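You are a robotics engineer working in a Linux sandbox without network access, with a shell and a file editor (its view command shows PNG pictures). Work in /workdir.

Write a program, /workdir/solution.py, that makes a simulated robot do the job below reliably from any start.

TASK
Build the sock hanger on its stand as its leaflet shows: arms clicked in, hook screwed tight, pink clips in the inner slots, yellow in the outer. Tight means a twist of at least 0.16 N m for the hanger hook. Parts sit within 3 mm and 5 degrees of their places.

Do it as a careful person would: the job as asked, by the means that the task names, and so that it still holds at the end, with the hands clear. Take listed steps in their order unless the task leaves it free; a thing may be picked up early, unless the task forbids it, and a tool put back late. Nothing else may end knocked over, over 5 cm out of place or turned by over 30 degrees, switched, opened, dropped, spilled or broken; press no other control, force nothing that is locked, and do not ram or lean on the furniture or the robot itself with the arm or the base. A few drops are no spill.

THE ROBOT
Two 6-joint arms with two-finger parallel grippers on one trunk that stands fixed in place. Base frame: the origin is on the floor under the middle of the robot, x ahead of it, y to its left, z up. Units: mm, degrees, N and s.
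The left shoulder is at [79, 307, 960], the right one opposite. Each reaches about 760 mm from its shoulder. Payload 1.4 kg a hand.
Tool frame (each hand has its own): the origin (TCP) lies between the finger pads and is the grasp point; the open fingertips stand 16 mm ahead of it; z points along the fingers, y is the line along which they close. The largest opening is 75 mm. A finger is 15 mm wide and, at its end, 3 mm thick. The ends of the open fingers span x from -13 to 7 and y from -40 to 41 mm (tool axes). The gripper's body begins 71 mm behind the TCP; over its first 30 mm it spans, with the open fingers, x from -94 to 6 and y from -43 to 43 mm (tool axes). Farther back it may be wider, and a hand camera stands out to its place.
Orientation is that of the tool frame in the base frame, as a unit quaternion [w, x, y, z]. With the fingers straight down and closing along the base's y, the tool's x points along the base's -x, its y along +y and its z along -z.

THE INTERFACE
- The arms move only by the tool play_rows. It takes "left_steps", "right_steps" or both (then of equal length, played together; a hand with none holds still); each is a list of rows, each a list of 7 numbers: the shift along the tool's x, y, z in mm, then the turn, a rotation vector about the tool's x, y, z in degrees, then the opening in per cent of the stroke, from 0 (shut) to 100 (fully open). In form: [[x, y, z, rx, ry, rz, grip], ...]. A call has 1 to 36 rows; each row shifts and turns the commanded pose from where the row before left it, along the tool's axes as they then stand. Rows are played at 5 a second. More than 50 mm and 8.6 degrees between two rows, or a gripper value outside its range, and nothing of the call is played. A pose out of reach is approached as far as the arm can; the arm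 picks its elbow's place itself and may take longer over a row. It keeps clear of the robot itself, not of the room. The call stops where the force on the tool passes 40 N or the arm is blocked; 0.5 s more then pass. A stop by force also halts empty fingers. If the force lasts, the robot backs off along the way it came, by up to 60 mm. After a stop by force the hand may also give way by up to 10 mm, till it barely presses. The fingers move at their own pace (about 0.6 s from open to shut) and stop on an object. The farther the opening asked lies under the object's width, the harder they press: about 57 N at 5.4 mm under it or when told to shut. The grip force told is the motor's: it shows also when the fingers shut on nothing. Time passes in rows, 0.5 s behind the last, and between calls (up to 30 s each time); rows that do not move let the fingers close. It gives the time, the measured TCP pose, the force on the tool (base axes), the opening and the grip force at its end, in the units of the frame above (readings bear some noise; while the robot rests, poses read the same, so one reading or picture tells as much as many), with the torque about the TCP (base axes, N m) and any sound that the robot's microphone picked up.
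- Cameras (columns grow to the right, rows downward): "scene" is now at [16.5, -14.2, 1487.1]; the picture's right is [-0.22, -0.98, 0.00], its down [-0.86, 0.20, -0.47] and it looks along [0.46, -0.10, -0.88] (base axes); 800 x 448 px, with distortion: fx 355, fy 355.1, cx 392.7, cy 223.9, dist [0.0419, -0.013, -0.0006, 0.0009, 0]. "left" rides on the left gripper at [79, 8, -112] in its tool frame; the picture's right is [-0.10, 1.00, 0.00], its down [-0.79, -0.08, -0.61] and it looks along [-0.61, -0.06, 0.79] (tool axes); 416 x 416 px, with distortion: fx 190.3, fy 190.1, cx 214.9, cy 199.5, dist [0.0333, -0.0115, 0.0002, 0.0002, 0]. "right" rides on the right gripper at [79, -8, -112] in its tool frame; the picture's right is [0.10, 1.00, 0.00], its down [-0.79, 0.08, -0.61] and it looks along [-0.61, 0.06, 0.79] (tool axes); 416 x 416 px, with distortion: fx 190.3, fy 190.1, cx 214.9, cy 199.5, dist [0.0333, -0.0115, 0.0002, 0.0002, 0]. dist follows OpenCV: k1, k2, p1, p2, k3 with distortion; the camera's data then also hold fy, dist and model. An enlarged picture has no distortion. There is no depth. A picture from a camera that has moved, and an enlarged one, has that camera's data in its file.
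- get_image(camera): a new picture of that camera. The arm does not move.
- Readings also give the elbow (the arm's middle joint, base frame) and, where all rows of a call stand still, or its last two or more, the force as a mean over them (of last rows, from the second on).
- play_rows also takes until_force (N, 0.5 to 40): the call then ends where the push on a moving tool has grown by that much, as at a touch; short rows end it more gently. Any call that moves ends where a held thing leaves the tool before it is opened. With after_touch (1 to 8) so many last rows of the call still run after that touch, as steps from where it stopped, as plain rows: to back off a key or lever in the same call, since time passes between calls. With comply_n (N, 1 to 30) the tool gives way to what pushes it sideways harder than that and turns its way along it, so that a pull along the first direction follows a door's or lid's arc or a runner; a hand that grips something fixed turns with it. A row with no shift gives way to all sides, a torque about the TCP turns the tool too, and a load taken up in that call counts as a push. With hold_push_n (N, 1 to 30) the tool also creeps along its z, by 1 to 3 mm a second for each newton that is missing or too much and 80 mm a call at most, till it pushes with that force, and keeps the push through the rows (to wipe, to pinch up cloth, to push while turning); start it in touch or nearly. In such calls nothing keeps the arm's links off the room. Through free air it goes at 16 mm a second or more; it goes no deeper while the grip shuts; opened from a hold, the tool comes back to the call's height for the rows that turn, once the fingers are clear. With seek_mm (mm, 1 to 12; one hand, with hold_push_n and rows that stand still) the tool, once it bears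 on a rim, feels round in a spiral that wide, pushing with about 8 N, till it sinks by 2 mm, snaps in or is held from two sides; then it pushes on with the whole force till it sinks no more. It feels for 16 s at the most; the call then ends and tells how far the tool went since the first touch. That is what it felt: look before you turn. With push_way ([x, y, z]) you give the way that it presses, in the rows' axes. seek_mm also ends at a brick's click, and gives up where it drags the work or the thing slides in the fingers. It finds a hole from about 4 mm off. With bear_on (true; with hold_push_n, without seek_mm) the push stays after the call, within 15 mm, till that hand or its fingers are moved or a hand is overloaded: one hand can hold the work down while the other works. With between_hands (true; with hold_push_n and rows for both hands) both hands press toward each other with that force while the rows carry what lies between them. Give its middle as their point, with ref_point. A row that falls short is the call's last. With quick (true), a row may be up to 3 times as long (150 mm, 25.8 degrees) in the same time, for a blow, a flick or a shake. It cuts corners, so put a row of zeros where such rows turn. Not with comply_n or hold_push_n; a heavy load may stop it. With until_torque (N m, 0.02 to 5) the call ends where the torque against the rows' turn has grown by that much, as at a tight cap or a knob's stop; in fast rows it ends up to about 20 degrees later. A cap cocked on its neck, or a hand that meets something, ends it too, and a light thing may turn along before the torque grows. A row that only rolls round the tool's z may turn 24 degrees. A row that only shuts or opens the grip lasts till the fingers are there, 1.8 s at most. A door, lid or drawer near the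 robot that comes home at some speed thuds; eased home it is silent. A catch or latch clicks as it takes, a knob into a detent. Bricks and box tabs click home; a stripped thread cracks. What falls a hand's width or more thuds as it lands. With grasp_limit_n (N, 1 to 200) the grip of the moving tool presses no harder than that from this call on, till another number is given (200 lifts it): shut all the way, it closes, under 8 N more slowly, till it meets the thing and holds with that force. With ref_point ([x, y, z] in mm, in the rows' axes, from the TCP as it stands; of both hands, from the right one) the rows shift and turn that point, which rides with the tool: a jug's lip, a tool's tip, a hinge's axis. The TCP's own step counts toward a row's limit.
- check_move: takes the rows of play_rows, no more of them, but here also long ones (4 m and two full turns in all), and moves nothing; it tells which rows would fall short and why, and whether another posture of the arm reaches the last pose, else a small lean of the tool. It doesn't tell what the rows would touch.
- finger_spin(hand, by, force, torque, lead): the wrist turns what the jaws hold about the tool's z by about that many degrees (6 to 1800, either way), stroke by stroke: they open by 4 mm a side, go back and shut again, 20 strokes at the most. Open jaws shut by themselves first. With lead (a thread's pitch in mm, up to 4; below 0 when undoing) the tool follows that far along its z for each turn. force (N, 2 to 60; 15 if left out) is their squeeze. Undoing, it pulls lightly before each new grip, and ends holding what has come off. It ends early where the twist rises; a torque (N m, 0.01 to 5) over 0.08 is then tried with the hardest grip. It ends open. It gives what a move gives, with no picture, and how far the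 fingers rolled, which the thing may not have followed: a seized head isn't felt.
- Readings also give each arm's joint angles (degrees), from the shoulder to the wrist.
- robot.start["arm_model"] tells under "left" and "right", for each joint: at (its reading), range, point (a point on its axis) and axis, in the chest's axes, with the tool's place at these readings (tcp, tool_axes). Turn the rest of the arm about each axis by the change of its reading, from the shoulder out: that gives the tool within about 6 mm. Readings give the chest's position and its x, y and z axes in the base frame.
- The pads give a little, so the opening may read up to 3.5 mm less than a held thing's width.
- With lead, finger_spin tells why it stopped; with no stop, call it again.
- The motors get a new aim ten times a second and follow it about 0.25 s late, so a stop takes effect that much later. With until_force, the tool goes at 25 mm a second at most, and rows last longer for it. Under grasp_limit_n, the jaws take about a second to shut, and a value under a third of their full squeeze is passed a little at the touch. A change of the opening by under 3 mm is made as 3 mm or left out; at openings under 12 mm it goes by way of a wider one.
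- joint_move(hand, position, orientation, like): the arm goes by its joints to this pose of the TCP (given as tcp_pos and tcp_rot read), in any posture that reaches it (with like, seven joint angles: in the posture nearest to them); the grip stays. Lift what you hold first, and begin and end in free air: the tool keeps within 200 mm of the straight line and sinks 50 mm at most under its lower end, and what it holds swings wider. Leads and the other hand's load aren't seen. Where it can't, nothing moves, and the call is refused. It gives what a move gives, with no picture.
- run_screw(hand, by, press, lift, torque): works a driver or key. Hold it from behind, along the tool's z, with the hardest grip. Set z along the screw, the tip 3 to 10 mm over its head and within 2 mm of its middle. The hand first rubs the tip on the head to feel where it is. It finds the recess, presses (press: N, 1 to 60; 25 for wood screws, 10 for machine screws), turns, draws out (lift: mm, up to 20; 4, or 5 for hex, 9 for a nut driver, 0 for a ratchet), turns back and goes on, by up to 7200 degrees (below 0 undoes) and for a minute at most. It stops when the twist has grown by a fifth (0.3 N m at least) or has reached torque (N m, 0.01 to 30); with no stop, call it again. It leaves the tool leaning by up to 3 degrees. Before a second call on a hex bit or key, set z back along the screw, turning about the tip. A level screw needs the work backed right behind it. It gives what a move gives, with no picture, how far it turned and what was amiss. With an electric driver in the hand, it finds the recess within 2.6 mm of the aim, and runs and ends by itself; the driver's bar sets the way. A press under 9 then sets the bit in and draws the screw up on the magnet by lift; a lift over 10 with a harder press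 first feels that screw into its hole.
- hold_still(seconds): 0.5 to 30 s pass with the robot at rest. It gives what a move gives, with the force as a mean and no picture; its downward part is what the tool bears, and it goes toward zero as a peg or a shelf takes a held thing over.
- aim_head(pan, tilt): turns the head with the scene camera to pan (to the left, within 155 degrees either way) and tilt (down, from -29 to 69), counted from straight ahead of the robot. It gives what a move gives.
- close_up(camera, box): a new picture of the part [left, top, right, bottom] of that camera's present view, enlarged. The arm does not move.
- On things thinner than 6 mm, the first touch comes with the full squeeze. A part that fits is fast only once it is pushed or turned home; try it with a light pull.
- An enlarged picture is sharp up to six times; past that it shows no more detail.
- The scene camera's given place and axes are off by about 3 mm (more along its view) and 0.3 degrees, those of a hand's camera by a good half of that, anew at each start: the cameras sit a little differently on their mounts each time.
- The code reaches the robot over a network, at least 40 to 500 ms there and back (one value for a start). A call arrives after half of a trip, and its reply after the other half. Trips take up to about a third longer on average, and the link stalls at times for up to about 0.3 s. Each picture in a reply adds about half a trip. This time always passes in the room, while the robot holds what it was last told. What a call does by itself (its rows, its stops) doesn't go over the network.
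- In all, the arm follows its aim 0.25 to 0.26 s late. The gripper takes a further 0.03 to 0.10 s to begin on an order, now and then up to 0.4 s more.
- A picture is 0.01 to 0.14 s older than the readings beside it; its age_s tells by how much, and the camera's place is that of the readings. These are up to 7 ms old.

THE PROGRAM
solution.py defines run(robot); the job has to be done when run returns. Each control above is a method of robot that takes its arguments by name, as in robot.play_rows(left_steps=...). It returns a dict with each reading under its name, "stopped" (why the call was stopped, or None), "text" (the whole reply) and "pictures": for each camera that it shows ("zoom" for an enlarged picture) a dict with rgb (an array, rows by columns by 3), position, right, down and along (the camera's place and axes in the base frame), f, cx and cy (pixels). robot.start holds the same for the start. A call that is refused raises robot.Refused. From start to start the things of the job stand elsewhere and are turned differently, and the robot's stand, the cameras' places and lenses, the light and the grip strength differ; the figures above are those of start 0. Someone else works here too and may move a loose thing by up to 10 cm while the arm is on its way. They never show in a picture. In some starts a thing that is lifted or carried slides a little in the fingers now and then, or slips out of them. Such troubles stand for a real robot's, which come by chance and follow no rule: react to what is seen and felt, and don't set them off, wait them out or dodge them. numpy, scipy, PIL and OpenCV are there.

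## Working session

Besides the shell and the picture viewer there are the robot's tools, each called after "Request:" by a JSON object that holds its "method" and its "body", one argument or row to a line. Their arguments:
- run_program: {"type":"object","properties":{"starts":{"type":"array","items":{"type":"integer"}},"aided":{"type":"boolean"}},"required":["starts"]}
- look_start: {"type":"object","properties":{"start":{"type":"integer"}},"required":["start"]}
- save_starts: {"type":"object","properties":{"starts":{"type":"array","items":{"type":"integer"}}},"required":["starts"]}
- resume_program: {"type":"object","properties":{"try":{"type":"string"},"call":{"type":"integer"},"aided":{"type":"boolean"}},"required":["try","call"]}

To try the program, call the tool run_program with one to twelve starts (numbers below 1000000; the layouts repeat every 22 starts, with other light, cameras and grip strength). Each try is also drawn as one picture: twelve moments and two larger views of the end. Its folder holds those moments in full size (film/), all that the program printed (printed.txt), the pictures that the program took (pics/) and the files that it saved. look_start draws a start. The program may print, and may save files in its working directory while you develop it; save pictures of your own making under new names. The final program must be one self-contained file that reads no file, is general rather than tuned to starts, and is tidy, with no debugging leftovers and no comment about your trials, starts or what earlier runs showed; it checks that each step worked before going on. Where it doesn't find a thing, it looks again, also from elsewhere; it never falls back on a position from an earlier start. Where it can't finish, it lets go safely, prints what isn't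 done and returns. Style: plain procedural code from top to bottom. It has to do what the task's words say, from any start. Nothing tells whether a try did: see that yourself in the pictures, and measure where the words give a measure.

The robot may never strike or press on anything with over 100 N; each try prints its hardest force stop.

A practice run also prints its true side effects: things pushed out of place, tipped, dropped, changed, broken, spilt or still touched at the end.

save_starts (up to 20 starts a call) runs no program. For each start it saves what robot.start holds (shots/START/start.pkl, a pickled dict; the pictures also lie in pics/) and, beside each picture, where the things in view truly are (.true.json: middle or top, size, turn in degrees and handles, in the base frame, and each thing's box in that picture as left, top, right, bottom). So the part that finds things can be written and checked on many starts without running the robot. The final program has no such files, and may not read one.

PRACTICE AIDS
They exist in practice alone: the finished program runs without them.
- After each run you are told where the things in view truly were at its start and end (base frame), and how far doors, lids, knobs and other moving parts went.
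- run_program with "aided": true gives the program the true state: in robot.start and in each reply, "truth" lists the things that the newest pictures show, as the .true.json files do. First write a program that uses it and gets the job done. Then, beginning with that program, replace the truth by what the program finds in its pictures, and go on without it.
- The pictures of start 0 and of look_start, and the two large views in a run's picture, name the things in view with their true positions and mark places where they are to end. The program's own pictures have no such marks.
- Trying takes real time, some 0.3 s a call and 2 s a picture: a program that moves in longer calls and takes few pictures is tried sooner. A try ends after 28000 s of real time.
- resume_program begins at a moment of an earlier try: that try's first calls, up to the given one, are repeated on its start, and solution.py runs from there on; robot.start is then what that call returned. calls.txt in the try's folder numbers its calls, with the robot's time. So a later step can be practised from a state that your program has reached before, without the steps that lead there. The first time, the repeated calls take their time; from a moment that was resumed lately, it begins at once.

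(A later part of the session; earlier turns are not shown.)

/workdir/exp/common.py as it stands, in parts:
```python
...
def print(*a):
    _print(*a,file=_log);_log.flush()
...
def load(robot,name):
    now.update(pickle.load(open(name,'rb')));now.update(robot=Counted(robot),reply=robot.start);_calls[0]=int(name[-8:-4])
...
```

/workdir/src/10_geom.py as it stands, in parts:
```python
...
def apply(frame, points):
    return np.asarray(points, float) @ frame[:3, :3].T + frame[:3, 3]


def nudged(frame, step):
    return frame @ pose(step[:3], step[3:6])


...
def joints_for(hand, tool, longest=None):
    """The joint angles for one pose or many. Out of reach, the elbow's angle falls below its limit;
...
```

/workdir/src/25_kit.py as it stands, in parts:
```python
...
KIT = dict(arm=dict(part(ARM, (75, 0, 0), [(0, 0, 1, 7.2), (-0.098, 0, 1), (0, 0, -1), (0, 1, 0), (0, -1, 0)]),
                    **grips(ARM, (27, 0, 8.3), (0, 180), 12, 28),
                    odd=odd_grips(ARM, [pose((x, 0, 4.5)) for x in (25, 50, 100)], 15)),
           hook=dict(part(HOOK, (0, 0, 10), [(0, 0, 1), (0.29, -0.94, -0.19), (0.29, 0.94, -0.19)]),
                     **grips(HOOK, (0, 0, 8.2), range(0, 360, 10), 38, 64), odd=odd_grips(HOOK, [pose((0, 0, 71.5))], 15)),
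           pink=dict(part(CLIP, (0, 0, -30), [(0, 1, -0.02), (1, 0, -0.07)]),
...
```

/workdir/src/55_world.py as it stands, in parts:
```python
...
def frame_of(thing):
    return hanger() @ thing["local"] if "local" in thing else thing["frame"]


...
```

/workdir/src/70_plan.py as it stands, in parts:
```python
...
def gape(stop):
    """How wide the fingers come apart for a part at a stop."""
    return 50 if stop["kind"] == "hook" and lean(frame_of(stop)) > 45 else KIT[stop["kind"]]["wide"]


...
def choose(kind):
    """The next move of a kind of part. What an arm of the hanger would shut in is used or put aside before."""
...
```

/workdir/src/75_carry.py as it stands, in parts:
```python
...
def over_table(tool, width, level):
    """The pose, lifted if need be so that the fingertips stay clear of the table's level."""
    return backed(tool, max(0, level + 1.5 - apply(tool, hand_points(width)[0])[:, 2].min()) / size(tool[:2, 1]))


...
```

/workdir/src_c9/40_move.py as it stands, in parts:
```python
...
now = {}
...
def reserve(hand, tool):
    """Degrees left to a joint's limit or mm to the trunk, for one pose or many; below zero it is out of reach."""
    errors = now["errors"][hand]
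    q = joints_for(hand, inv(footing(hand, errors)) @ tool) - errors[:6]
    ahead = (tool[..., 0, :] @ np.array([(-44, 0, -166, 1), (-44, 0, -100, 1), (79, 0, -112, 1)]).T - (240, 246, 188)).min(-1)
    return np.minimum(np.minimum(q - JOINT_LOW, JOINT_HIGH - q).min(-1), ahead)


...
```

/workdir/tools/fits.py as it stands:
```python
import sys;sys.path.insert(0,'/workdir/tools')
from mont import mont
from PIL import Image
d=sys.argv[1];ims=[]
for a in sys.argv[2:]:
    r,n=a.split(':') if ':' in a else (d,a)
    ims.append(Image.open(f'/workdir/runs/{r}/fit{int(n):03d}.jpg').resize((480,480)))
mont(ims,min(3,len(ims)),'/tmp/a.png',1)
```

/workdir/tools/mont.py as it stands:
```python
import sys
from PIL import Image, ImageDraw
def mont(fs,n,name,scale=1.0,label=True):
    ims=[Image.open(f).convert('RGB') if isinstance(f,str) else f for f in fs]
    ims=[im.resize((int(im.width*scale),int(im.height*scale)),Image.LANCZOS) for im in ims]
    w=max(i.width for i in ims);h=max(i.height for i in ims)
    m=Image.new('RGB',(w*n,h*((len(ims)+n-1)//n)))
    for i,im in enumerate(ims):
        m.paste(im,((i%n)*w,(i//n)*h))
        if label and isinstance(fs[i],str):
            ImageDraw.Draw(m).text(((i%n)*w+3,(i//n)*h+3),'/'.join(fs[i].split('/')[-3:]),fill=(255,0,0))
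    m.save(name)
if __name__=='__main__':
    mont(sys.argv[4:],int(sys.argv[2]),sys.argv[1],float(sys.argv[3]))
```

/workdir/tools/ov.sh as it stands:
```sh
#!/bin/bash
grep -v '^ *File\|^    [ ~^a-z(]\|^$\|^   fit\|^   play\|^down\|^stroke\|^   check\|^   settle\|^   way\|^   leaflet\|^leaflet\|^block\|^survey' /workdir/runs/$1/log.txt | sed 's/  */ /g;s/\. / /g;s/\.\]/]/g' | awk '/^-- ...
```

```bash
cd /workdir; for s in 0 12 15 16 13 9 4; do echo "== $s"; grep -n "^SETBACK\|^DROP\| fetch " runs/040_start$s/log.txt | sed 's/  */ /g;s/\. / /g' | cut -c1-110 | head -24; done
```

```text
== 0
21:DROP travel l t 86.9 [316.89 185.02 821.51] F [-0.9 -0.6 -0.9] op 0.0 
22:SETBACK the left hand stopped on its way: forced drop
83:DROP lift r t 257.3 [319.54 174.94 776.54] F [ 1.8 2.3 -1.3] op 0.0 
84:SETBACK the fingers did not get the arm part
147:DROP travel l t 439.8 [420.85 98.6 879.64] F [-0.7 0.8 -1 ] op 0.0 
148:SETBACK the left hand stopped on its way: forced drop
177:DROP travel l t 506.2 [368.53 70.16 799.68] F [ 3.4 -1.6 -1.6] op 0.0 
178:SETBACK the left hand stopped on its way: forced drop
204:SETBACK the arm part is not where it was seen
233:DROP travel l t 628.8 [399.72 44.38 801.08] F [-5.3 2.5 1.1] op 0.0 
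234:SETBACK the left hand stopped on its way: forced drop
271:SETBACK no way was found to bring a arm part to its place
294:SETBACK no way was found to bring a arm part to its place
317:SETBACK no way was found to bring a arm part to its place
340:SETBACK no way was found to bring a arm part to its place
363:SETBACK no way was found to bring a arm part to its place
386:SETBACK no way was found to bring a arm part to its place
== 12
30:90.7 fetch arm [667 22 737.] 1 right -0.6 -> [470 -6 736.] 6 [100 0 7.] [-0.01 -0.86] [ 0 -0.81]
34:DROP lift r t 131.3 [572.84 -28.34 794.64] F [-0.5 0.6 -2.5] op 0.0 
35:SETBACK the fingers did not get the arm part
50:143.3 fetch arm [665 22 738.] 0 left 0.4 -> [457 -28 736.] 6 [100 -1 7.] [-0.26 -0.83] [-0.26 -0.78]
70:204.1 fetch hook [736 58 717.] 1 left 9.7 -> [360 -20 723.] 0 [ 0 2 73.] [-0.86 -0.44] [-0.87 -0.43]
76:DROP travel l t 245.0 [631.89 13.38 856.24] F [ 3.3 -1.7 -0.9] op 0.0 
77:SETBACK the left hand stopped on its way: forced drop
107:278.0 fetch arm [621 106 738.] 0 right -1.6 -> [ 575 -360 736.] 6 [100 0 7.] [-0 -0.86] [ 0 -0.81]
142:372.8 fetch arm [632 82 738.] 0 left 0.8 -> [433 26 736.] 6 [50 -1 7.] [-0.27 -0.83] [-0.26 -0.78]
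170:DROP lift r t 468.6 [422.38 55.13 803.49] F [-1.3 -0.8 -1.7] op 0.0 
171:SETBACK the right hand stopped on its way: forced drop
209:DROP lift r t 561.1 [ 417.88 -105.14 890.89] F [ 1.6 1.2 -0.4] op 0.0 
210:SETBACK the right hand stopped on its way: forced drop
229:SETBACK the arm part is not where it was seen
248:SETBACK the arm part is not where it was seen
263:625.5 fetch arm [445 -75 735.] 6 left -1.6 -> [413 -54 736.] 6 [27 -0 6.] [-0.26 -0.96] [-0.26 -0.96]
266:SETBACK the arm part is not where it was seen
372:DROP travel l t 994.0 [533.6 178.25 811.61] F [-2.1 0.6 1.1] op 0.0 
373:SETBACK the left hand stopped on its way: forced drop
423:SETBACK the hook part is not where it was seen
438:1107.6 fetch hook [629 44 742.] 101 left 15.8 -> [416 31 743.] 101 [ 0 -2 72.] [-0.2 -0.83] [-0.19 -0.83]
441:SETBACK the hook part is not where it was seen
471:1160.6 fetch hook [629 46 744.] 105 left 20.3 -> [380 -10 743.] 101 [ 0 -2 72.] [-0.25 -0.87] [-0.19 -0.67
475:SETBACK the fingers did not get the hook part
== 15
62:DROP lift r t 264.0 [340.44 209.16 796.66] F [-1.7 -0.6 -1.7] op 0.0 
63:SETBACK the fingers did not get the arm part
84:SETBACK the arm part is not where it was seen
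108:DROP travel r t 368.7 [552.04 -41.25 871.22] F [7.7 2.1 0 ] op 0.0 
109:SETBACK the right hand stopped on its way: forced drop
163:SETBACK the fingers did not get the arm part
228:DROP lift l t 759.0 [579.42 244 787.85] F [ 6.8 1.2 -1.2] op 0.0 
229:SETBACK the fingers did not get the arm part
283:DROP lift l t 905.8 [646.76 252.59 760.32] F [-8.5 1.4 -0.1] op 35.1 
284:SETBACK the fingers did not get the hook part
667:DROP lift l t 2054.4 [651.96 13.79 838.49] F [ 5.9 -1.3 0.7] op 11.3 
668:SETBACK the fingers did not get the yellow part
687:SETBACK no hand has room there
704:SETBACK no hand has room there
721:SETBACK no hand has room there
738:SETBACK no hand has room there
755:SETBACK no hand has room there
== 16
91:DROP lift l t 351.2 [391.49 -84.54 762.22] F [-3.2 3.7 1.3] op 0.0 
92:SETBACK the left hand stopped on its way: forced drop
170:DROP travel r t 653.0 [522.47 -78.96 877.55] F [-5.5 -2.2 -0.9] op 0.0 
171:SETBACK the right hand stopped on its way: forced drop
208:DROP lift r t 720.2 [460.43 43.41 805.93] F [ 0.7 1.5 -0.4] op 0.0 
209:SETBACK the right hand stopped on its way: forced drop
248:DROP travel l t 818.8 [467.12 172.62 799.42] F [ 1.4 -0.7 -1.4] op 0.0 
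249:SETBACK the left hand stopped on its way: forced drop
264:828.0 fetch arm [436 104 730.] 90 left 14.9 -> [ 417 -152 740.] 25 [50 -2 4.] [-0 -0.97] [ 0.91 -0.42]
267:SETBACK the arm part is not where it was seen
282:856.5 fetch arm [436 104 730.] 90 left 15.4 -> [603 268 740.] 25 [50 -2 5.] [-0.26 -0.84] [ 0.77 -0.59]
285:SETBACK the arm part is not where it was seen
306:902.2 fetch arm [425 100 751.] 90 left 10.9 -> [ 417 -152 740.] 25 [50 -2 4.] [-0.01 -1 ] [ 0.91 -0.42]
368:SETBACK no way was found to bring a arm part to its place
384:SETBACK no way was found to bring a arm part to its place
399:SETBACK no way was found to bring a arm part to its place
414:SETBACK no way was found to bring a arm part to its place
429:SETBACK no way was found to bring a arm part to its place
444:SETBACK no way was found to bring a arm part to its place
== 13
37:DROP travel r t 183.4 [388.24 129.27 825.4 ] F [1.1 1.8 0.9] op 0.0 
38:SETBACK the right hand stopped on its way: forced drop
61:DROP travel l t 242.6 [497.56 183.06 815.05] F [ 3.7 -1.2 -0.2] op 0.0 
62:SETBACK the left hand stopped on its way: forced drop
77:254.2 fetch arm [542 176 732.] 90 left 14.7 -> [617 312 741.] 25 [27 1 5.] [-0.5 -0.87] [ 0.58 -0.81]
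81:SETBACK the fingers did not get the arm part
96:296.8 fetch arm [543 164 733.] 90 left 9.1 -> [517 408 736.] 6 [50 1 6.] [-0.71 -0.71] [ 0.7 -0.7]
103:SETBACK the part sits so in the fingers that its place is out of reach
125:381.1 fetch arm [ 279 -143 728.] 54 left 0.3 -> [530 334 736.] 6 [100 1 6.] [-0.4 -0.92] [ 0.5 -0.86]
169:DROP travel l t 561.2 [499.83 129.87 823.61] F [ 3.2 -0.5 -1.5] op 0.0 
170:SETBACK the left hand stopped on its way: forced drop
217:DROP lift l t 778.1 [414.94 275.83 777.25] F [-0.2 -0.3 -1.5] op 0.0 
218:SETBACK the fingers did not get the arm part
240:DROP travel l t 826.0 [446.36 192.36 873.7 ] F [ 0.7 0.1 -1.7] op 0.0 
241:SETBACK the left hand stopped on its way: forced drop
272:SETBACK no way was found to bring a arm part to its place
288:SETBACK no way was found to bring a arm part to its place
303:SETBACK no way was found to bring a arm part to its place
318:SETBACK no way was found to bring a arm part to its place
333:SETBACK no way was found to bring a arm part to its place
348:SETBACK no way was found to bring a arm part to its place
== 9
19:SETBACK the fingers did not get the arm part
41:DROP travel l t 143.0 [433.82 194.71 769.97] F [ 3.2 -0.7 -2.5] op 0.0 
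42:SETBACK the left hand stopped on its way: forced drop
141:DROP lift l t 465.4 [474.52 110.07 777.97] F [ 0.9 0.6 -0.3] op 0.0 
142:SETBACK the fingers did not get the arm part
182:SETBACK no way was found to bring a arm part to its place
197:SETBACK no way was found to bring a arm part to its place
211:SETBACK no way was found to bring a arm part to its place
225:SETBACK no way was found to bring a arm part to its place
239:SETBACK no way was found to bring a arm part to its place
253:SETBACK no way was found to bring a arm part to its place
== 4
21:DROP travel l t 119.1 [564.09 188.2 798.12] F [-7.8 0.2 0.6] op 0.0 
22:SETBACK the left hand stopped on its way: forced drop
83:DROP travel l t 352.4 [379.62 287.18 815.79] F [ 0.5 1 -0.7] op 0.0 
84:SETBACK the left hand stopped on its way: forced drop
123:DROP travel l t 478.3 [463.7 178.82 911.74] F [0.4 0 0.5] op 0.0 
124:SETBACK the left hand stopped on its way: forced drop
160:SETBACK the fingers did not get the arm part
200:SETBACK no way was found to bring a arm part to its place
215:SETBACK no way was found to bring a arm part to its place
229:SETBACK no way was found to bring a arm part to its place
243:SETBACK no way was found to bring a arm part to its place
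257:SETBACK no way was found to bring a arm part to its place
271:SETBACK no way was found to bring a arm part to its place
```

```bash
cd /workdir; cat /tmp/y.py; ls runs/040_start12/clip*.pkl | wc -l; ls runs/040_start15/clip*.pkl | wc -l; python3 -c "
import pickle,glob
f=sorted(glob.glob('runs/040_start15/clip*.pkl'))[30]
d=pickle.load(open(f,'rb'));print(d['who']);[print(t) for t in d['truth'][:6]]"
```

```text
exec(open('/workdir/tools/dev.py').read())
fs=sorted(glob.glob('runs/040_start1[25]/clip*.pkl'));print(len(fs))
d=pickle.load(open(fs[0],'rb'));print(d['truth'][0])
for f in fs:
    d=pickle.load(open(f,'rb'));c=apply(d['frame'],(0,0,-31))
    T=[t for t in d['truth'] if 'clip' in t['name']] if d['truth'] else []
    if not T:continue
    t=min(T,key=lambda t:size(np.array(t['middle'])-c));ty=t['turn'] if 'turn' in t else [v for k,v in t.items() if 'turn' in k][0]
    out=[]
    for g in (2,6):
        fit=search(d['picture'],CLIP,[inv(d['eye'])@d['frame']@spin(a) for a in ((0,) if g<3 else (0,-8,8))],2,d['cover'],(2,2,2,2,2,g));F=d['eye']@fit['view']
        out+=[round(wrap(bearing(F[:3,0])-ty,180),1),round(fit['share'],2)]
    print(f[14:16],f[-7:-4],d['who'][:7].ljust(7),round(size(np.array(t['middle'])-c),1),'tilt',round(np.degrees(np.arccos(abs(unit(c-d['eye'][:3,3])[2])))),'used',round(wrap(bearing(d['frame'][:3,0])-ty,180),1),out)
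32
44
find
{'name': 'hanger arm', 'centre': [487.0, -38.0, 810.0], 'size': [121.0, 21.0, 21.0], 'yaw': 156.0, 'tilt': 0, 'foot_top_z': [800.0, 821.0]}
{'name': 'pink hanger clip', 'centre': [616.0, -26.0, 788.0], 'size': [18.0, 13.0, 88.0], 'yaw': -144.0, 'tilt': 0, 'foot_top_z': [744.0, 832.0]}
{'name': 'yellow hanger clip', 'centre': [463.0, -300.0, 769.0], 'size': [18.0, 13.0, 88.0], 'yaw': -78.0, 'tilt': 0, 'foot_top_z': [725.0, 813.0]}
{'name': 'hanger arm', 'centre': [493.0, -113.0, 810.0], 'size': [121.0, 21.0, 21.0], 'yaw': -144.0, 'tilt': 0, 'foot_top_z': [800.0, 821.0]}
{'name': 'pink hanger clip', 'centre': [494.0, -114.0, 788.0], 'size': [18.0, 13.0, 88.0], 'yaw': 36.0, 'tilt': 0, 'foot_top_z': [744.0, 832.0]}
{'name': 'yellow hanger clip', 'centre': [496.0, -247.0, 769.0], 'size': [18.0, 13.0, 88.0], 'yaw': -77.0, 'tilt': 0, 'foot_top_z': [725.0, 813.0]}
```

```bash
cd /workdir; sed -i "s/t\['middle'\]/t\['centre'\]/g; s/ty=t\['turn'\].*$/ty=t['yaw']/" /tmp/y.py; python3 /tmp/y.py | tail -78 | sed 's/np.float64//g'
```

```text
76
{'name': 'hanger arm', 'centre': [503.0, -50.0, 810.0], 'size': [121.0, 21.0, 21.0], 'yaw': 104.0, 'tilt': 0, 'foot_top_z': [800.0, 821.0]}
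12 203 find    4.9 tilt 66 used -0.3 [0.1, 0.74, 0.6, 0.77]
12 204 find    7.3 tilt 77 used -0.3 [-0.7, 0.77, -1.2, 0.77]
12 205 find    46.3 tilt 54 used -0.2 [-0.6, 0.84, -0.7, 0.85]
12 206 find    47.1 tilt 60 used -0.3 [-0.7, 0.82, -0.7, 0.82]
12 207 in_hand 61.8 tilt 64 used 0.0 [-0.6, 0.88, -0.7, 0.88]
12 208 in_hand 259.7 tilt 64 used 13.0 [12.7, 0.81, 12.6, 0.81]
12 210 in_hand 245.4 tilt 66 used 13.1 [13.0, 0.93, 13.2, 0.94]
12 215 into_sl 235.7 tilt 58 used 20.2 [20.3, 0.85, 20.3, 0.84]
12 216 find    4.6 tilt 39 used -0.2 [0.3, 0.85, 0.2, 0.86]
12 217 find    5.2 tilt 43 used -0.1 [0.1, 0.86, 0.1, 0.86]
12 218 in_hand 5.2 tilt 47 used -0.1 [0.0, 0.92, 0.0, 0.92]
12 219 in_hand 4.2 tilt 46 used 0.4 [0.6, 0.91, 0.6, 0.91]
12 221 in_hand 4.4 tilt 47 used 0.8 [0.4, 0.82, 0.4, 0.82]
12 226 into_sl 6.5 tilt 41 used 3.3 [4.0, 0.95, 3.8, 0.95]
12 227 find    4.3 tilt 39 used -0.2 [-0.1, 0.85, 0.0, 0.85]
12 228 find    4.5 tilt 43 used -0.2 [0.2, 0.87, 0.2, 0.87]
12 229 in_hand 4.7 tilt 47 used -0.2 [0.0, 0.83, 0.6, 0.85]
12 230 in_hand 3.1 tilt 47 used -0.3 [-0.4, 0.84, 1.5, 0.86]
12 232 in_hand 4.6 tilt 47 used -0.1 [-0.1, 0.82, -0.1, 0.83]
12 237 into_sl 5.6 tilt 42 used -1.2 [-1.3, 0.98, -8.9, 0.97]
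12 238 find    4.9 tilt 38 used -0.2 [-0.8, 0.82, -1.0, 0.83]
12 239 find    6.6 tilt 43 used -0.3 [-0.4, 0.89, -1.3, 0.88]
12 240 in_hand 5.5 tilt 45 used -0.3 [-0.7, 0.85, -0.9, 0.84]
12 241 find    7.2 tilt 46 used -0.1 [0.9, 0.86, 1.2, 0.85]
12 242 find    7.5 tilt 52 used -0.1 [0.6, 0.83, 0.9, 0.84]
12 243 in_hand 7.2 tilt 55 used -0.1 [1.2, 0.88, 1.5, 0.88]
12 244 in_hand 5.4 tilt 55 used -0.5 [-0.2, 0.89, -0.2, 0.89]
12 246 in_hand 6.1 tilt 56 used -0.1 [0.4, 0.79, 0.6, 0.79]
12 251 into_sl 5.6 tilt 49 used -0.4 [-0.1, 0.93, -0.1, 0.93]
12 252 find    5.7 tilt 40 used -0.2 [-0.9, 0.82, -1.6, 0.86]
12 253 find    5.4 tilt 42 used -0.2 [-0.8, 0.81, -0.9, 0.8]
12 254 in_hand 4.6 tilt 46 used -0.3 [-1.4, 0.82, -1.6, 0.83]
15 181 find    6.0 tilt 77 used 0.7 [1.5, 0.88, 1.7, 0.88]
15 182 find    5.2 tilt 85 used 0.8 [1.7, 0.85, 1.9, 0.85]
15 183 in_hand 4.4 tilt 88 used 0.9 [1.5, 0.84, 1.6, 0.84]
15 184 in_hand 7.5 tilt 88 used 1.3 [0.4, 0.78, 0.3, 0.78]
15 186 in_hand 8.4 tilt 86 used 1.3 [0.4, 0.85, 0.3, 0.86]
15 191 into_sl 5.0 tilt 83 used 1.0 [1.3, 0.87, 1.3, 0.87]
15 192 find    6.7 tilt 50 used -0.3 [-0.3, 0.88, 1.4, 0.87]
15 193 find    6.2 tilt 55 used -0.3 [1.1, 0.84, 1.4, 0.85]
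15 194 in_hand 4.6 tilt 58 used -0.2 [0.6, 0.8, 1.0, 0.83]
15 195 in_hand 5.8 tilt 59 used -0.1 [0.7, 0.85, 1.0, 0.84]
15 197 in_hand 4.8 tilt 59 used -0.4 [0.1, 0.81, 0.2, 0.81]
15 203 into_sl 6.7 tilt 51 used 0.6 [0.4, 0.91, 0.6, 0.91]
15 204 find    3.9 tilt 49 used -0.3 [-0.1, 0.9, 5.6, 0.92]
15 205 find    3.0 tilt 55 used -0.3 [0.3, 0.82, 1.5, 0.79]
15 206 in_hand 5.8 tilt 58 used 0.6 [0.8, 0.84, 0.6, 0.84]
15 207 in_hand 4.1 tilt 58 used 0.1 [0.2, 0.88, 0.5, 0.88]
15 209 in_hand 5.1 tilt 60 used 0.0 [0.8, 0.93, 1.7, 0.93]
15 214 into_sl 4.5 tilt 52 used -0.3 [0.2, 0.88, 0.4, 0.87]
15 215 find    6.4 tilt 42 used 0.7 [0.7, 0.84, 0.4, 0.85]
15 216 find    6.6 tilt 48 used 0.7 [1.1, 0.81, 1.4, 0.81]
15 217 in_hand 6.5 tilt 51 used 0.9 [0.7, 0.85, 0.7, 0.85]
15 218 in_hand 4.0 tilt 51 used 0.8 [2.6, 0.95, 2.6, 0.94]
15 220 in_hand 2.4 tilt 51 used -0.3 [0.9, 0.9, 1.2, 0.89]
15 225 into_sl 3.5 tilt 45 used 0.1 [0.2, 0.91, 8.0, 0.89]
15 226 find    5.3 tilt 38 used 0.7 [0.4, 0.86, -0.5, 0.85]
15 227 find    3.7 tilt 43 used 0.7 [0.5, 0.82, 1.9, 0.85]
15 228 in_hand 5.5 tilt 45 used 0.7 [-0.0, 0.8, -0.2, 0.8]
15 229 in_hand 5.1 tilt 45 used 1.3 [0.5, 0.82, 0.3, 0.82]
15 231 in_hand 3.3 tilt 46 used 0.5 [0.6, 0.88, 1.0, 0.89]
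15 236 into_sl 4.0 tilt 41 used 0.5 [0.5, 0.88, 1.2, 0.9]
15 237 find    47.7 tilt 49 used -0.3 [-0.1, 0.84, 3.3, 0.85]
15 238 find    47.9 tilt 55 used -0.3 [0.0, 0.89, 2.0, 0.89]
15 239 in_hand 58.3 tilt 57 used -0.4 [0.6, 0.84, 0.7, 0.83]
15 240 in_hand 93.5 tilt 57 used 59.3 [60.0, 0.8, 60.3, 0.78]
15 242 in_hand 51.0 tilt 58 used 59.5 [60.0, 0.82, 60.1, 0.84]
15 247 into_sl 73.0 tilt 50 used -59.8 [-59.8, 0.95, -59.9, 0.95]
15 248 find    6.4 tilt 78 used -0.3 [0.5, 0.84, 0.7, 0.84]
15 249 find    5.8 tilt 87 used -0.3 [0.5, 0.87, 0.5, 0.86]
15 250 in_hand 4.9 tilt 88 used -0.2 [0.5, 0.81, 0.5, 0.82]
15 251 in_hand 5.3 tilt 90 used 0.0 [0.1, 0.85, 0.2, 0.86]
15 253 in_hand 4.2 tilt 89 used 0.5 [0.6, 0.83, 0.5, 0.83]
15 258 into_sl 6.1 tilt 80 used 0.7 [1.0, 0.89, 1.0, 0.89]
15 259 find    4.5 tilt 72 used 0.4 [1.1, 0.84, 1.0, 0.85]
15 260 find    4.9 tilt 82 used 0.3 [0.4, 0.89, 0.4, 0.89]
```

```bash
cd /workdir; ls runs/039_start1 | grep -v "^fit\|^at\|^sv\|^pano"; cat runs/039_start1/printed.txt | tail -30 | cut -c1-600; ls runs/039_start1/film; grep -h "^seat" runs/039_start*/log.txt | sed 's/[][]/ /g' | awk '{print $7}' | sort -n | tr '\n' ' '
```

```text
calls.txt
film
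film.png
log.txt
pics
printed.txt
solution.py
['the arm part has slipped', 'the left hand stopped on its way: stopped in row 1 (', '']
calls 1101 real 1108 built 19
00_0s.png
01_38s.png
02_102s.png
03_158s.png
04_230s.png
05_322s.png
06_506s.png
07_706s.png
08_886s.png
09_1042s.png
10_1281s.png
11_1473s.png
-7.92 -4.9 -3.33 -2.05 -1.62 -1.51 -1.5 -1.19 -1.04 -1.01 -0.98 -0.98 -0.92 -0.89 -0.85 -0.81 -0.77 -0.71 -0.71 -0.68 -0.67 -0.67 -0.64 -0.63 -0.57 -0.56 -0.53 -0.52 -0.5 -0.47 -0.45 -0.44 -0.39 -0.37 -0.32 -0.27 -0.22 -0.16 -0.12 -0.11 -0.03 -0.01 0.02 0.03 0.07 0.1 0.12 0.13 0.15 0.18 0.2 0.23 0.23 0.27 0.34 0.44 0.44 0.47 0.57 0.6 0.65 0.65 0.66 0.67 0.74 0.75 0.84 0.84 0.88 1.02 1.06 1.1 1.41 1.46 1.57 1.58 1.64 1.7 1.72 1.72 1.8 2.05 2.06 2.08 2.3 2.38 2.38 2.56 2.75 2.76 2.88 3.03 10.29 
```

```bash
cd /workdir; ls shots | head -30; cat start0/pics/*.true.json 2>/dev/null | head -c 1500; ls start0/pics
```

```text
0
1
10
11
12
13
14
15
16
17
18
19
2
20
21
3
4
5
6
7
8
9
000_left.json
000_left.png
000_right.json
000_right.png
000_scene.json
000_scene.png
```

```bash
cd /workdir; sed -n '211,300p' runs/040_start12/log.txt | grep -v "^   lying scene\(.*pink\|.*block\)\|^   check\|^   leaflet\|^leaflet\|^block" | sed 's/  */ /g;s/\. / /g' | cut -c1-190
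```

```text
 way 5 [916, 922, 924, 924, 920, 936, 1010] 0.0
 lying scene arm [281 196] 0.48 0.97 [555 233 737.] [-0.01 -0 1 ]
 lying scene arm [325 176] 0.48 0.93 [600 148 737.] [-0.01 -0 1 ]
 lying scene arm [433 224] 0.45 0.68 [445 -75 735.] [-0.1 0 1 ]
 lying scene arm [554 197] 0.45 0.92 [ 572 -360 733.] [-0.1 0.01 0.99]
 lying scene arm [236 142] 0.43 0.92 [572 313 734.] [-0.1 0.01 0.99]
 lying scene hook [648 309] 0.48 0.29 [ 235 -465 719.] [0 0 1.]
 lying scene hook [347 121] 0.36 0.66 [629 44 742.] [ 0.29 -0.94 -0.2 ]
survey [('arm', [555.0, 233.0, 737.0], 0), ('arm', [600.0, 148.0, 737.0], 0), ('arm', [445.0, -75.0, 735.0], 6), ('arm', [572.0, -360.0, 733.0], 6), ('arm', [572.0, 313.0, 734.0], 6), ('hook
--- call 317 real 717
570.0 arm table [445 -75 735.] right -> pocket ('arm', 4) 105 0 [0.0, 1.7]
 way 18 [1007, 927, 915, 921, 922, 917, 907, 827] 2.0
 fit 30 find r 0.36 180 [ 7.84 3.1 -5.92 -0.06 -0.21 -9.5 ]
SETBACK the arm part is not where it was seen
 way 13 [813, 893, 921, 927, 928, 923, 913, 993] 2.0
 lying scene arm [325 176] 0.48 0.93 [600 148 737.] [-0.01 -0 1 ]
 lying scene arm [281 196] 0.48 0.97 [554 233 737.] [-0 -0 1.]
 lying scene arm [433 224] 0.45 0.68 [435 -81 736.] [0 0 1.]
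 lying scene arm [554 198] 0.45 0.92 [ 572 -360 733.] [-0.1 0.01 0.99]
 lying scene arm [236 142] 0.43 0.92 [572 313 734.] [-0.1 0.01 0.99]
 lying scene hook [648 309] 0.48 0.29 [ 235 -465 719.] [0 0 1.]
 lying scene hook [347 121] 0.36 0.65 [629 44 742.] [ 0.29 -0.94 -0.2 ]
survey [('arm', [600.0, 148.0, 737.0], 0), ('arm', [554.0, 233.0, 737.0], 0), ('arm', [435.0, -81.0, 736.0], 0), ('arm', [572.0, -360.0, 733.0], 6), ('arm', [572.0, 313.0, 734.0], 6), ('hook
--- call 332 real 763
597.2 arm table [435 -81 736.] right -> pocket ('arm', 4) 105 0 [0.0, 1.7]
 way 18 [1009, 931, 920, 927, 928, 923, 911, 831] 2.0
 fit 31 find r 0.44 183 [ 4.87 5.72 0.33 0.49 -1.2 -9.01]
SETBACK the arm part is not where it was seen
 way 12 [819, 899, 927, 934, 935, 930, 919, 999] 2.0
 lying scene arm [281 196] 0.48 0.97 [554 233 737.] [-0 -0 1.]
 lying scene arm [325 176] 0.48 0.92 [600 148 737.] [-0.01 -0 1 ]
 lying scene arm [554 198] 0.45 0.92 [ 572 -360 733.] [-0.1 0.01 0.99]
 lying scene arm [433 224] 0.45 0.64 [445 -75 735.] [-0.1 0 1 ]
 lying scene arm [237 141] 0.43 0.92 [572 313 734.] [-0.1 0.01 0.99]
 lying scene hook [648 309] 0.48 0.3 [ 235 -465 719.] [0 0 1.]
 lying scene hook [347 121] 0.36 0.67 [629 44 742.] [ 0.29 -0.94 -0.2 ]
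survey [('arm', [554.0, 233.0, 737.0], 0), ('arm', [600.0, 148.0, 737.0], 0), ('arm', [572.0, -360.0, 733.0], 6), ('arm', [445.0, -75.0, 735.0], 6), ('arm', [572.0, 313.0, 734.0], 6), ('hook
625.5 fetch arm [445 -75 735.] 6 left -1.6 -> [413 -54 736.] 6 [27 -0 6.] [-0.26 -0.96] [-0.26 -0.96]
 way 19 [1010, 923, 910, 917, 920, 921, 918, 913, 905, 843] 2.0
 fit 32 find l 0.4 336 [-0.76 0.58 2.98 0.45 -1.92 -1.83]
SETBACK the arm part is not where it was seen
 way 13 [807, 887, 913, 919, 923, 924, 922, 918, 910, 967] 2.0
 lying scene arm [281 196] 0.48 0.97 [554 233 737.] [-0 -0 1.]
 lying scene arm [325 176] 0.48 0.93 [600 148 737.] [-0.01 -0 1 ]
 lying scene arm [433 224] 0.45 0.67 [445 -75 735.] [-0.1 0 1 ]
 lying scene arm [554 197] 0.45 0.92 [ 572 -360 733.] [-0.1 0.01 0.99]
 lying scene arm [236 142] 0.43 0.92 [572 313 734.] [-0.1 0.01 0.99]
 lying scene arm [451 248] 0.29 0.67 [445 -75 735.] [-0.1 0 1 ]
 lying scene arm [419 207] 0.26 0.67 [445 -75 735.] [-0.1 0 1 ]
 lying scene arm [448 15] 0.13 0.0
 lying scene arm [503 30] 0.13 0.0
 lying scene hook [648 309] 0.48 0.29 [ 235 -465 719.] [-0 0 1.]
 lying scene hook [347 121] 0.36 0.66 [629 44 742.] [ 0.29 -0.94 -0.2 ]
 way 8 [1009, 928, 910, 912, 912, 911, 908] 1.0
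 lying right arm [128 41] 0.46 0.89 [440 -87 724.] [0.27 0.03 0.96]
survey [('arm', [554.0, 233.0, 737.0], 0), ('arm', [600.0, 148.0, 737.0], 0), ('arm', [572.0, -360.0, 733.0], 6), ('arm', [572.0, 313.0, 734.0], 6), ('hook', [629.0, 44.0, 742.0], 101), ('ar
--- call 375 real 889
676.7 arm table [440 -87 724.] left -> table None via -120 41 [0.0, 1.7]
 way 7 [871, 913, 915, 916, 915, 912, 971] 1.0
 way 19 [1009, 926, 939, 947, 949, 946, 937, 923, 894, 824] 2.0
 arrival 5.2
 fit 33 find l 0.9 280 [-1.07 -0.96 2.39 -0.35 -0.3 0.05]
 fit 34 find l 0.89 235 [-0.99 -0.53 -1.66 -0.53 0.15 0.31]
 settle 3 [ 0.27 1.02 1.68 -0.01 0.04 0.06] 5
 fit 35 in_hand l 0.91 193 [ 0.02 -0.2 -0.97 -0.41 -0.31 -0.13]
 way 1116 [788, 853, 853, 835, 835, 797, 797, 796, 795, 794, 794, 796, 779] 1002.0
 fit 36 in_hand l 0.9 194 [ 0.39 0.07 0.11 0.09 -0.05 0.06]
 fit 37 find l 0.93 239 [ 0.82 0.82 -0.98 -0.29 -0.17 -0.08]
--- call 397 real 926
748.0 arm table [362 -64 732.] right -> pocket ('arm', 4) -75 5 [0.0, 1.7]
```

```bash
cd /workdir; sed -n '415,510p' runs/040_start12/log.txt | grep -v "^   lying scene\(.*pink\|.*block\)\|^   check\|^   leaflet\|^leaflet\|^block" | sed 's/  */ /g;s/\. / /g' | cut -c1-190
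```

```text
survey [('hook', [629.0, 44.0, 742.0], 101)] 12 built 6 twist 1.3
--- call 603 real 1171
1064.2 hook table [629 44 742.] left -> table None via 50 50 [13.2]
 way 19 [1009, 922, 933, 939, 940, 937, 930, 920, 878, 802] 2.0
 fit 74 find l 0.7 376 [ 2.99 3.37 -2.24 -2.21 -1.16 16.45]
 fit 75 find l 0.0 0 [0 0 0 0 0 0.]
SETBACK the hook part is not where it was seen
 way 2 [1087, 1007, 999, 993, 990, 995, 1010] 0.0
 lying scene hook [648 309] 0.48 0.29 [ 235 -465 719.] [-0 0 1.]
 lying scene hook [347 121] 0.36 0.67 [629 44 742.] [ 0.29 -0.94 -0.2 ]
survey [('hook', [629.0, 44.0, 742.0], 101)] 12 built 6 twist 1.3
1107.6 fetch hook [629 44 742.] 101 left 15.8 -> [416 31 743.] 101 [ 0 -2 72.] [-0.2 -0.83] [-0.19 -0.83]
 way 21 [1007, 933, 923, 929, 929, 923, 913, 833] 3.0
 fit 76 find l 0.51 374 [ 1.69 1.86 0.98 -1.82 -0.05 0.68]
SETBACK the hook part is not where it was seen
 way 14 [801, 881, 908, 914, 916, 912, 901, 981] 2.0
 lying scene hook [648 309] 0.48 0.26 [ 235 -465 719.] [0 0 1.]
 lying scene hook [347 121] 0.36 0.67 [629 44 742.] [ 0.29 -0.94 -0.2 ]
 lying scene hook [361 327] 0.35 0.22 [213 26 721.] [0 0 1.]
 lying scene hook [627 238] 0.25 0.24 [ 364 -478 724.] [-0 0 1.]
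 lying scene hook [527 143] 0.21 0.3 [ 587 -329 744.] [ 0.29 0.94 -0.19]
 lying scene hook [502 328] 0.21 0.0
 lying scene hook [350 320] 0.2 0.19 [213 26 720.] [-0 -0 1.]
 lying scene hook [598 332] 0.19 0.0
 lying scene hook [323 134] 0.19 0.42 [590 104 741.] [ 0.29 -0.94 -0.19]
 lying scene hook [232 190] 0.19 0.29 [473 280 721.] [ 0 -0 1.]
 lying scene hook [204 162] 0.18 0.26 [511 323 717.] [0 0 1.]
 lying scene hook [668 363] 0.17 0.16 [ 142 -480 743.] [ 0.29 0.94 -0.19]
 lying scene hook [378 60] 0.16 0.36 [843 -28 721.] [-0 -0.01 1 ]
 lying scene hook [634 227] 0.15 0.24 [ 364 -478 724.] [-0 0 1.]
 lying scene hook [267 135] 0.14 0.2 [608 222 740.] [ 0.29 0.94 -0.19]
 way 9 [1009, 938, 907, 919, 923, 920, 910, 878] 1.0
 lying left hook [147 81] 0.53 0.77 [629 46 744.] [-0.08 -0.97 -0.25]
survey [('hook', [629.0, 46.0, 744.0], 105)] 12 built 6 twist 1.3
1160.6 fetch hook [629 46 744.] 105 left 20.3 -> [380 -10 743.] 101 [ 0 -2 72.] [-0.25 -0.87] [-0.19 -0.67]
 way 18 [862, 891, 891, 892, 812] 3.0
 fit 77 find l 0.6 376 [ 0.43 2.9 -1.04 0.75 -0.16 -1.48]
 fit 78 find l 0.5 366 [-1.96 0.22 -0.5 0.54 -0.01 1.03]
SETBACK the fingers did not get the hook part
 way 20 [765, 845, 908, 920, 927, 927, 920, 905, 985] 3.0
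 lying scene hook [648 309] 0.48 0.3 [ 235 -465 719.] [-0 -0 1.]
 lying scene hook [346 122] 0.37 0.7 [629 46 741.] [ 0.29 -0.94 -0.19]
 lying scene hook [361 327] 0.35 0.24 [213 25 721.] [0 0 1.]
 lying scene hook [627 238] 0.25 0.25 [ 360 -475 720.] [0 0 1.]
 lying scene hook [527 143] 0.21 0.32 [ 587 -329 744.] [ 0.29 0.94 -0.19]
 lying scene hook [502 328] 0.21 0.0
 lying scene hook [350 320] 0.2 0.2 [213 29 721.] [0 0 1.]
 lying scene hook [598 332] 0.19 0.0
 lying scene hook [232 190] 0.19 0.27 [473 287 722.] [0 0.01 1 ]
 lying scene hook [204 162] 0.18 0.23 [519 337 741.] [ 0.29 -0.94 -0.19]
 lying scene hook [321 134] 0.18 0.44 [598 108 742.] [ 0.29 -0.94 -0.19]
 lying scene hook [668 363] 0.17 0.18 [ 142 -480 742.] [ 0.29 0.94 -0.19]
 lying scene hook [378 60] 0.16 0.36 [843 -28 721.] [-0 -0.01 1 ]
 lying scene hook [634 227] 0.15 0.25 [ 360 -475 720.] [0 0 1.]
 lying scene hook [264 137] 0.14 0.2 [608 222 740.] [ 0.29 0.94 -0.19]
 way 9 [1012, 938, 907, 918, 922, 919, 909, 878] 1.0
 lying left hook [149 82] 0.54 0.77 [628 48 744.] [ 0.01 -0.97 -0.25]
survey [('hook', [628.0, 48.0, 744.0], 104)] 12 built 6 twist 1.3
--- call 677 real 1370
1226.3 hook table [628 48 744.] left -> table None via 50 50 [16.8]
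 way 17 [861, 899, 897, 903, 823] 2.0
 fit 79 find l 0.8 384 [ 2.52 4.64 -2.85 -0.54 -0.99 -1.54]
 fit 80 find l 0.78 375 [-1.03 0.64 -1.64 0.77 0.21 -0.97]
 settle 3 [ 7.01 -1.55 -0.07 0.07 1.39 -0.57] 28
```

```bash
cd /workdir; sed -n '602,612p' runs/040_start12/calls.txt | cut -c1-330; python3 tools/fits.py 040_start12 74 75 76 77 78 79
```

```text
602 1065.5 s close_up
603 1065.6 s close_up
604 1090.7 s play_rows
605 1092.1 s play_rows
606 1092.2 s close_up
607 1098.7 s play_rows
608 1100.1 s play_rows
609 1101.5 s play_rows
610 1107.6 s play_rows
611 1107.7 s get_image
612 1107.8 s close_upTraceback (most recent call last):
  File "/workdir/tools/fits.py", line 7, in <module>
    ims.append(Image.open(f'/workdir/runs/{r}/fit{int(n):03d}.jpg').resize((480,480)))
               ~~~~~~~~~~^^^^^^^^^^^^^^^^^^^^^^^^^^^^^^^^^^^^^^^^^^
    fp = builtins.open(filename, "rb")
FileNotFoundError: [Errno 2] No such file or directory: '/workdir/runs/040_start12/fit075.jpg'
```

```bash
cd /workdir; python3 tools/fits.py 040_start12 74 76 77 78 79 80; cat > /tmp/z.py <<'E'
exec(open('/workdir/tools/dev.py').read())
now.update(pickle.load(open('runs/040_start12/at0603.pkl','rb')))
thing,hand,grip,stop,slant=choose('hook')
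F=frame_of(thing);print(F,hand,F@grip,reserve(hand,F@grip),joints_for(hand,F@grip))
F2=nudged(F,np.array([2.99,3.37,-2.24,-2.21,-1.16,16.45]));T=F2@grip;print(T,reserve(hand,T),joints_for(hand,T))
level=apply(F2,KIT['hook']['bulk'])[:,2].min();print(level,over_table(T,gape(thing),level))
E
python3 /tmp/z.py
```

```text
[[  0.89   0.34  -0.3  629.46]
 [  0.34  -0.09   0.93  43.72]
 [  0.29  -0.94  -0.2  742.  ]
 [  0.     0.     0.     1.  ]] left [[ -0.22   0.96   0.2  624.16]
 [  0.59   0.29  -0.76  62.03]
 [ -0.78  -0.05  -0.62 747.53]
 [  0.     0.     0.     1.  ]] 8.328074899291437 [ 14.31  77.13  42.77  28.79  46.84 -44.71]
[[ -0.39   0.92   0.01 630.82]
 [  0.5    0.22  -0.84  61.48]
 [ -0.77  -0.32  -0.55 744.38]
 [  0.     0.     0.     1.  ]] -68.30091451924162 [ 11.7   92.06 -32.9   56.29  35.2  -45.59]
719.2693908403999 [[ -0.39   0.92   0.01 630.82]
 [  0.5    0.22  -0.84  61.48]
 [ -0.77  -0.32  -0.55 744.38]
 [  0.     0.     0.     1.  ]]
```

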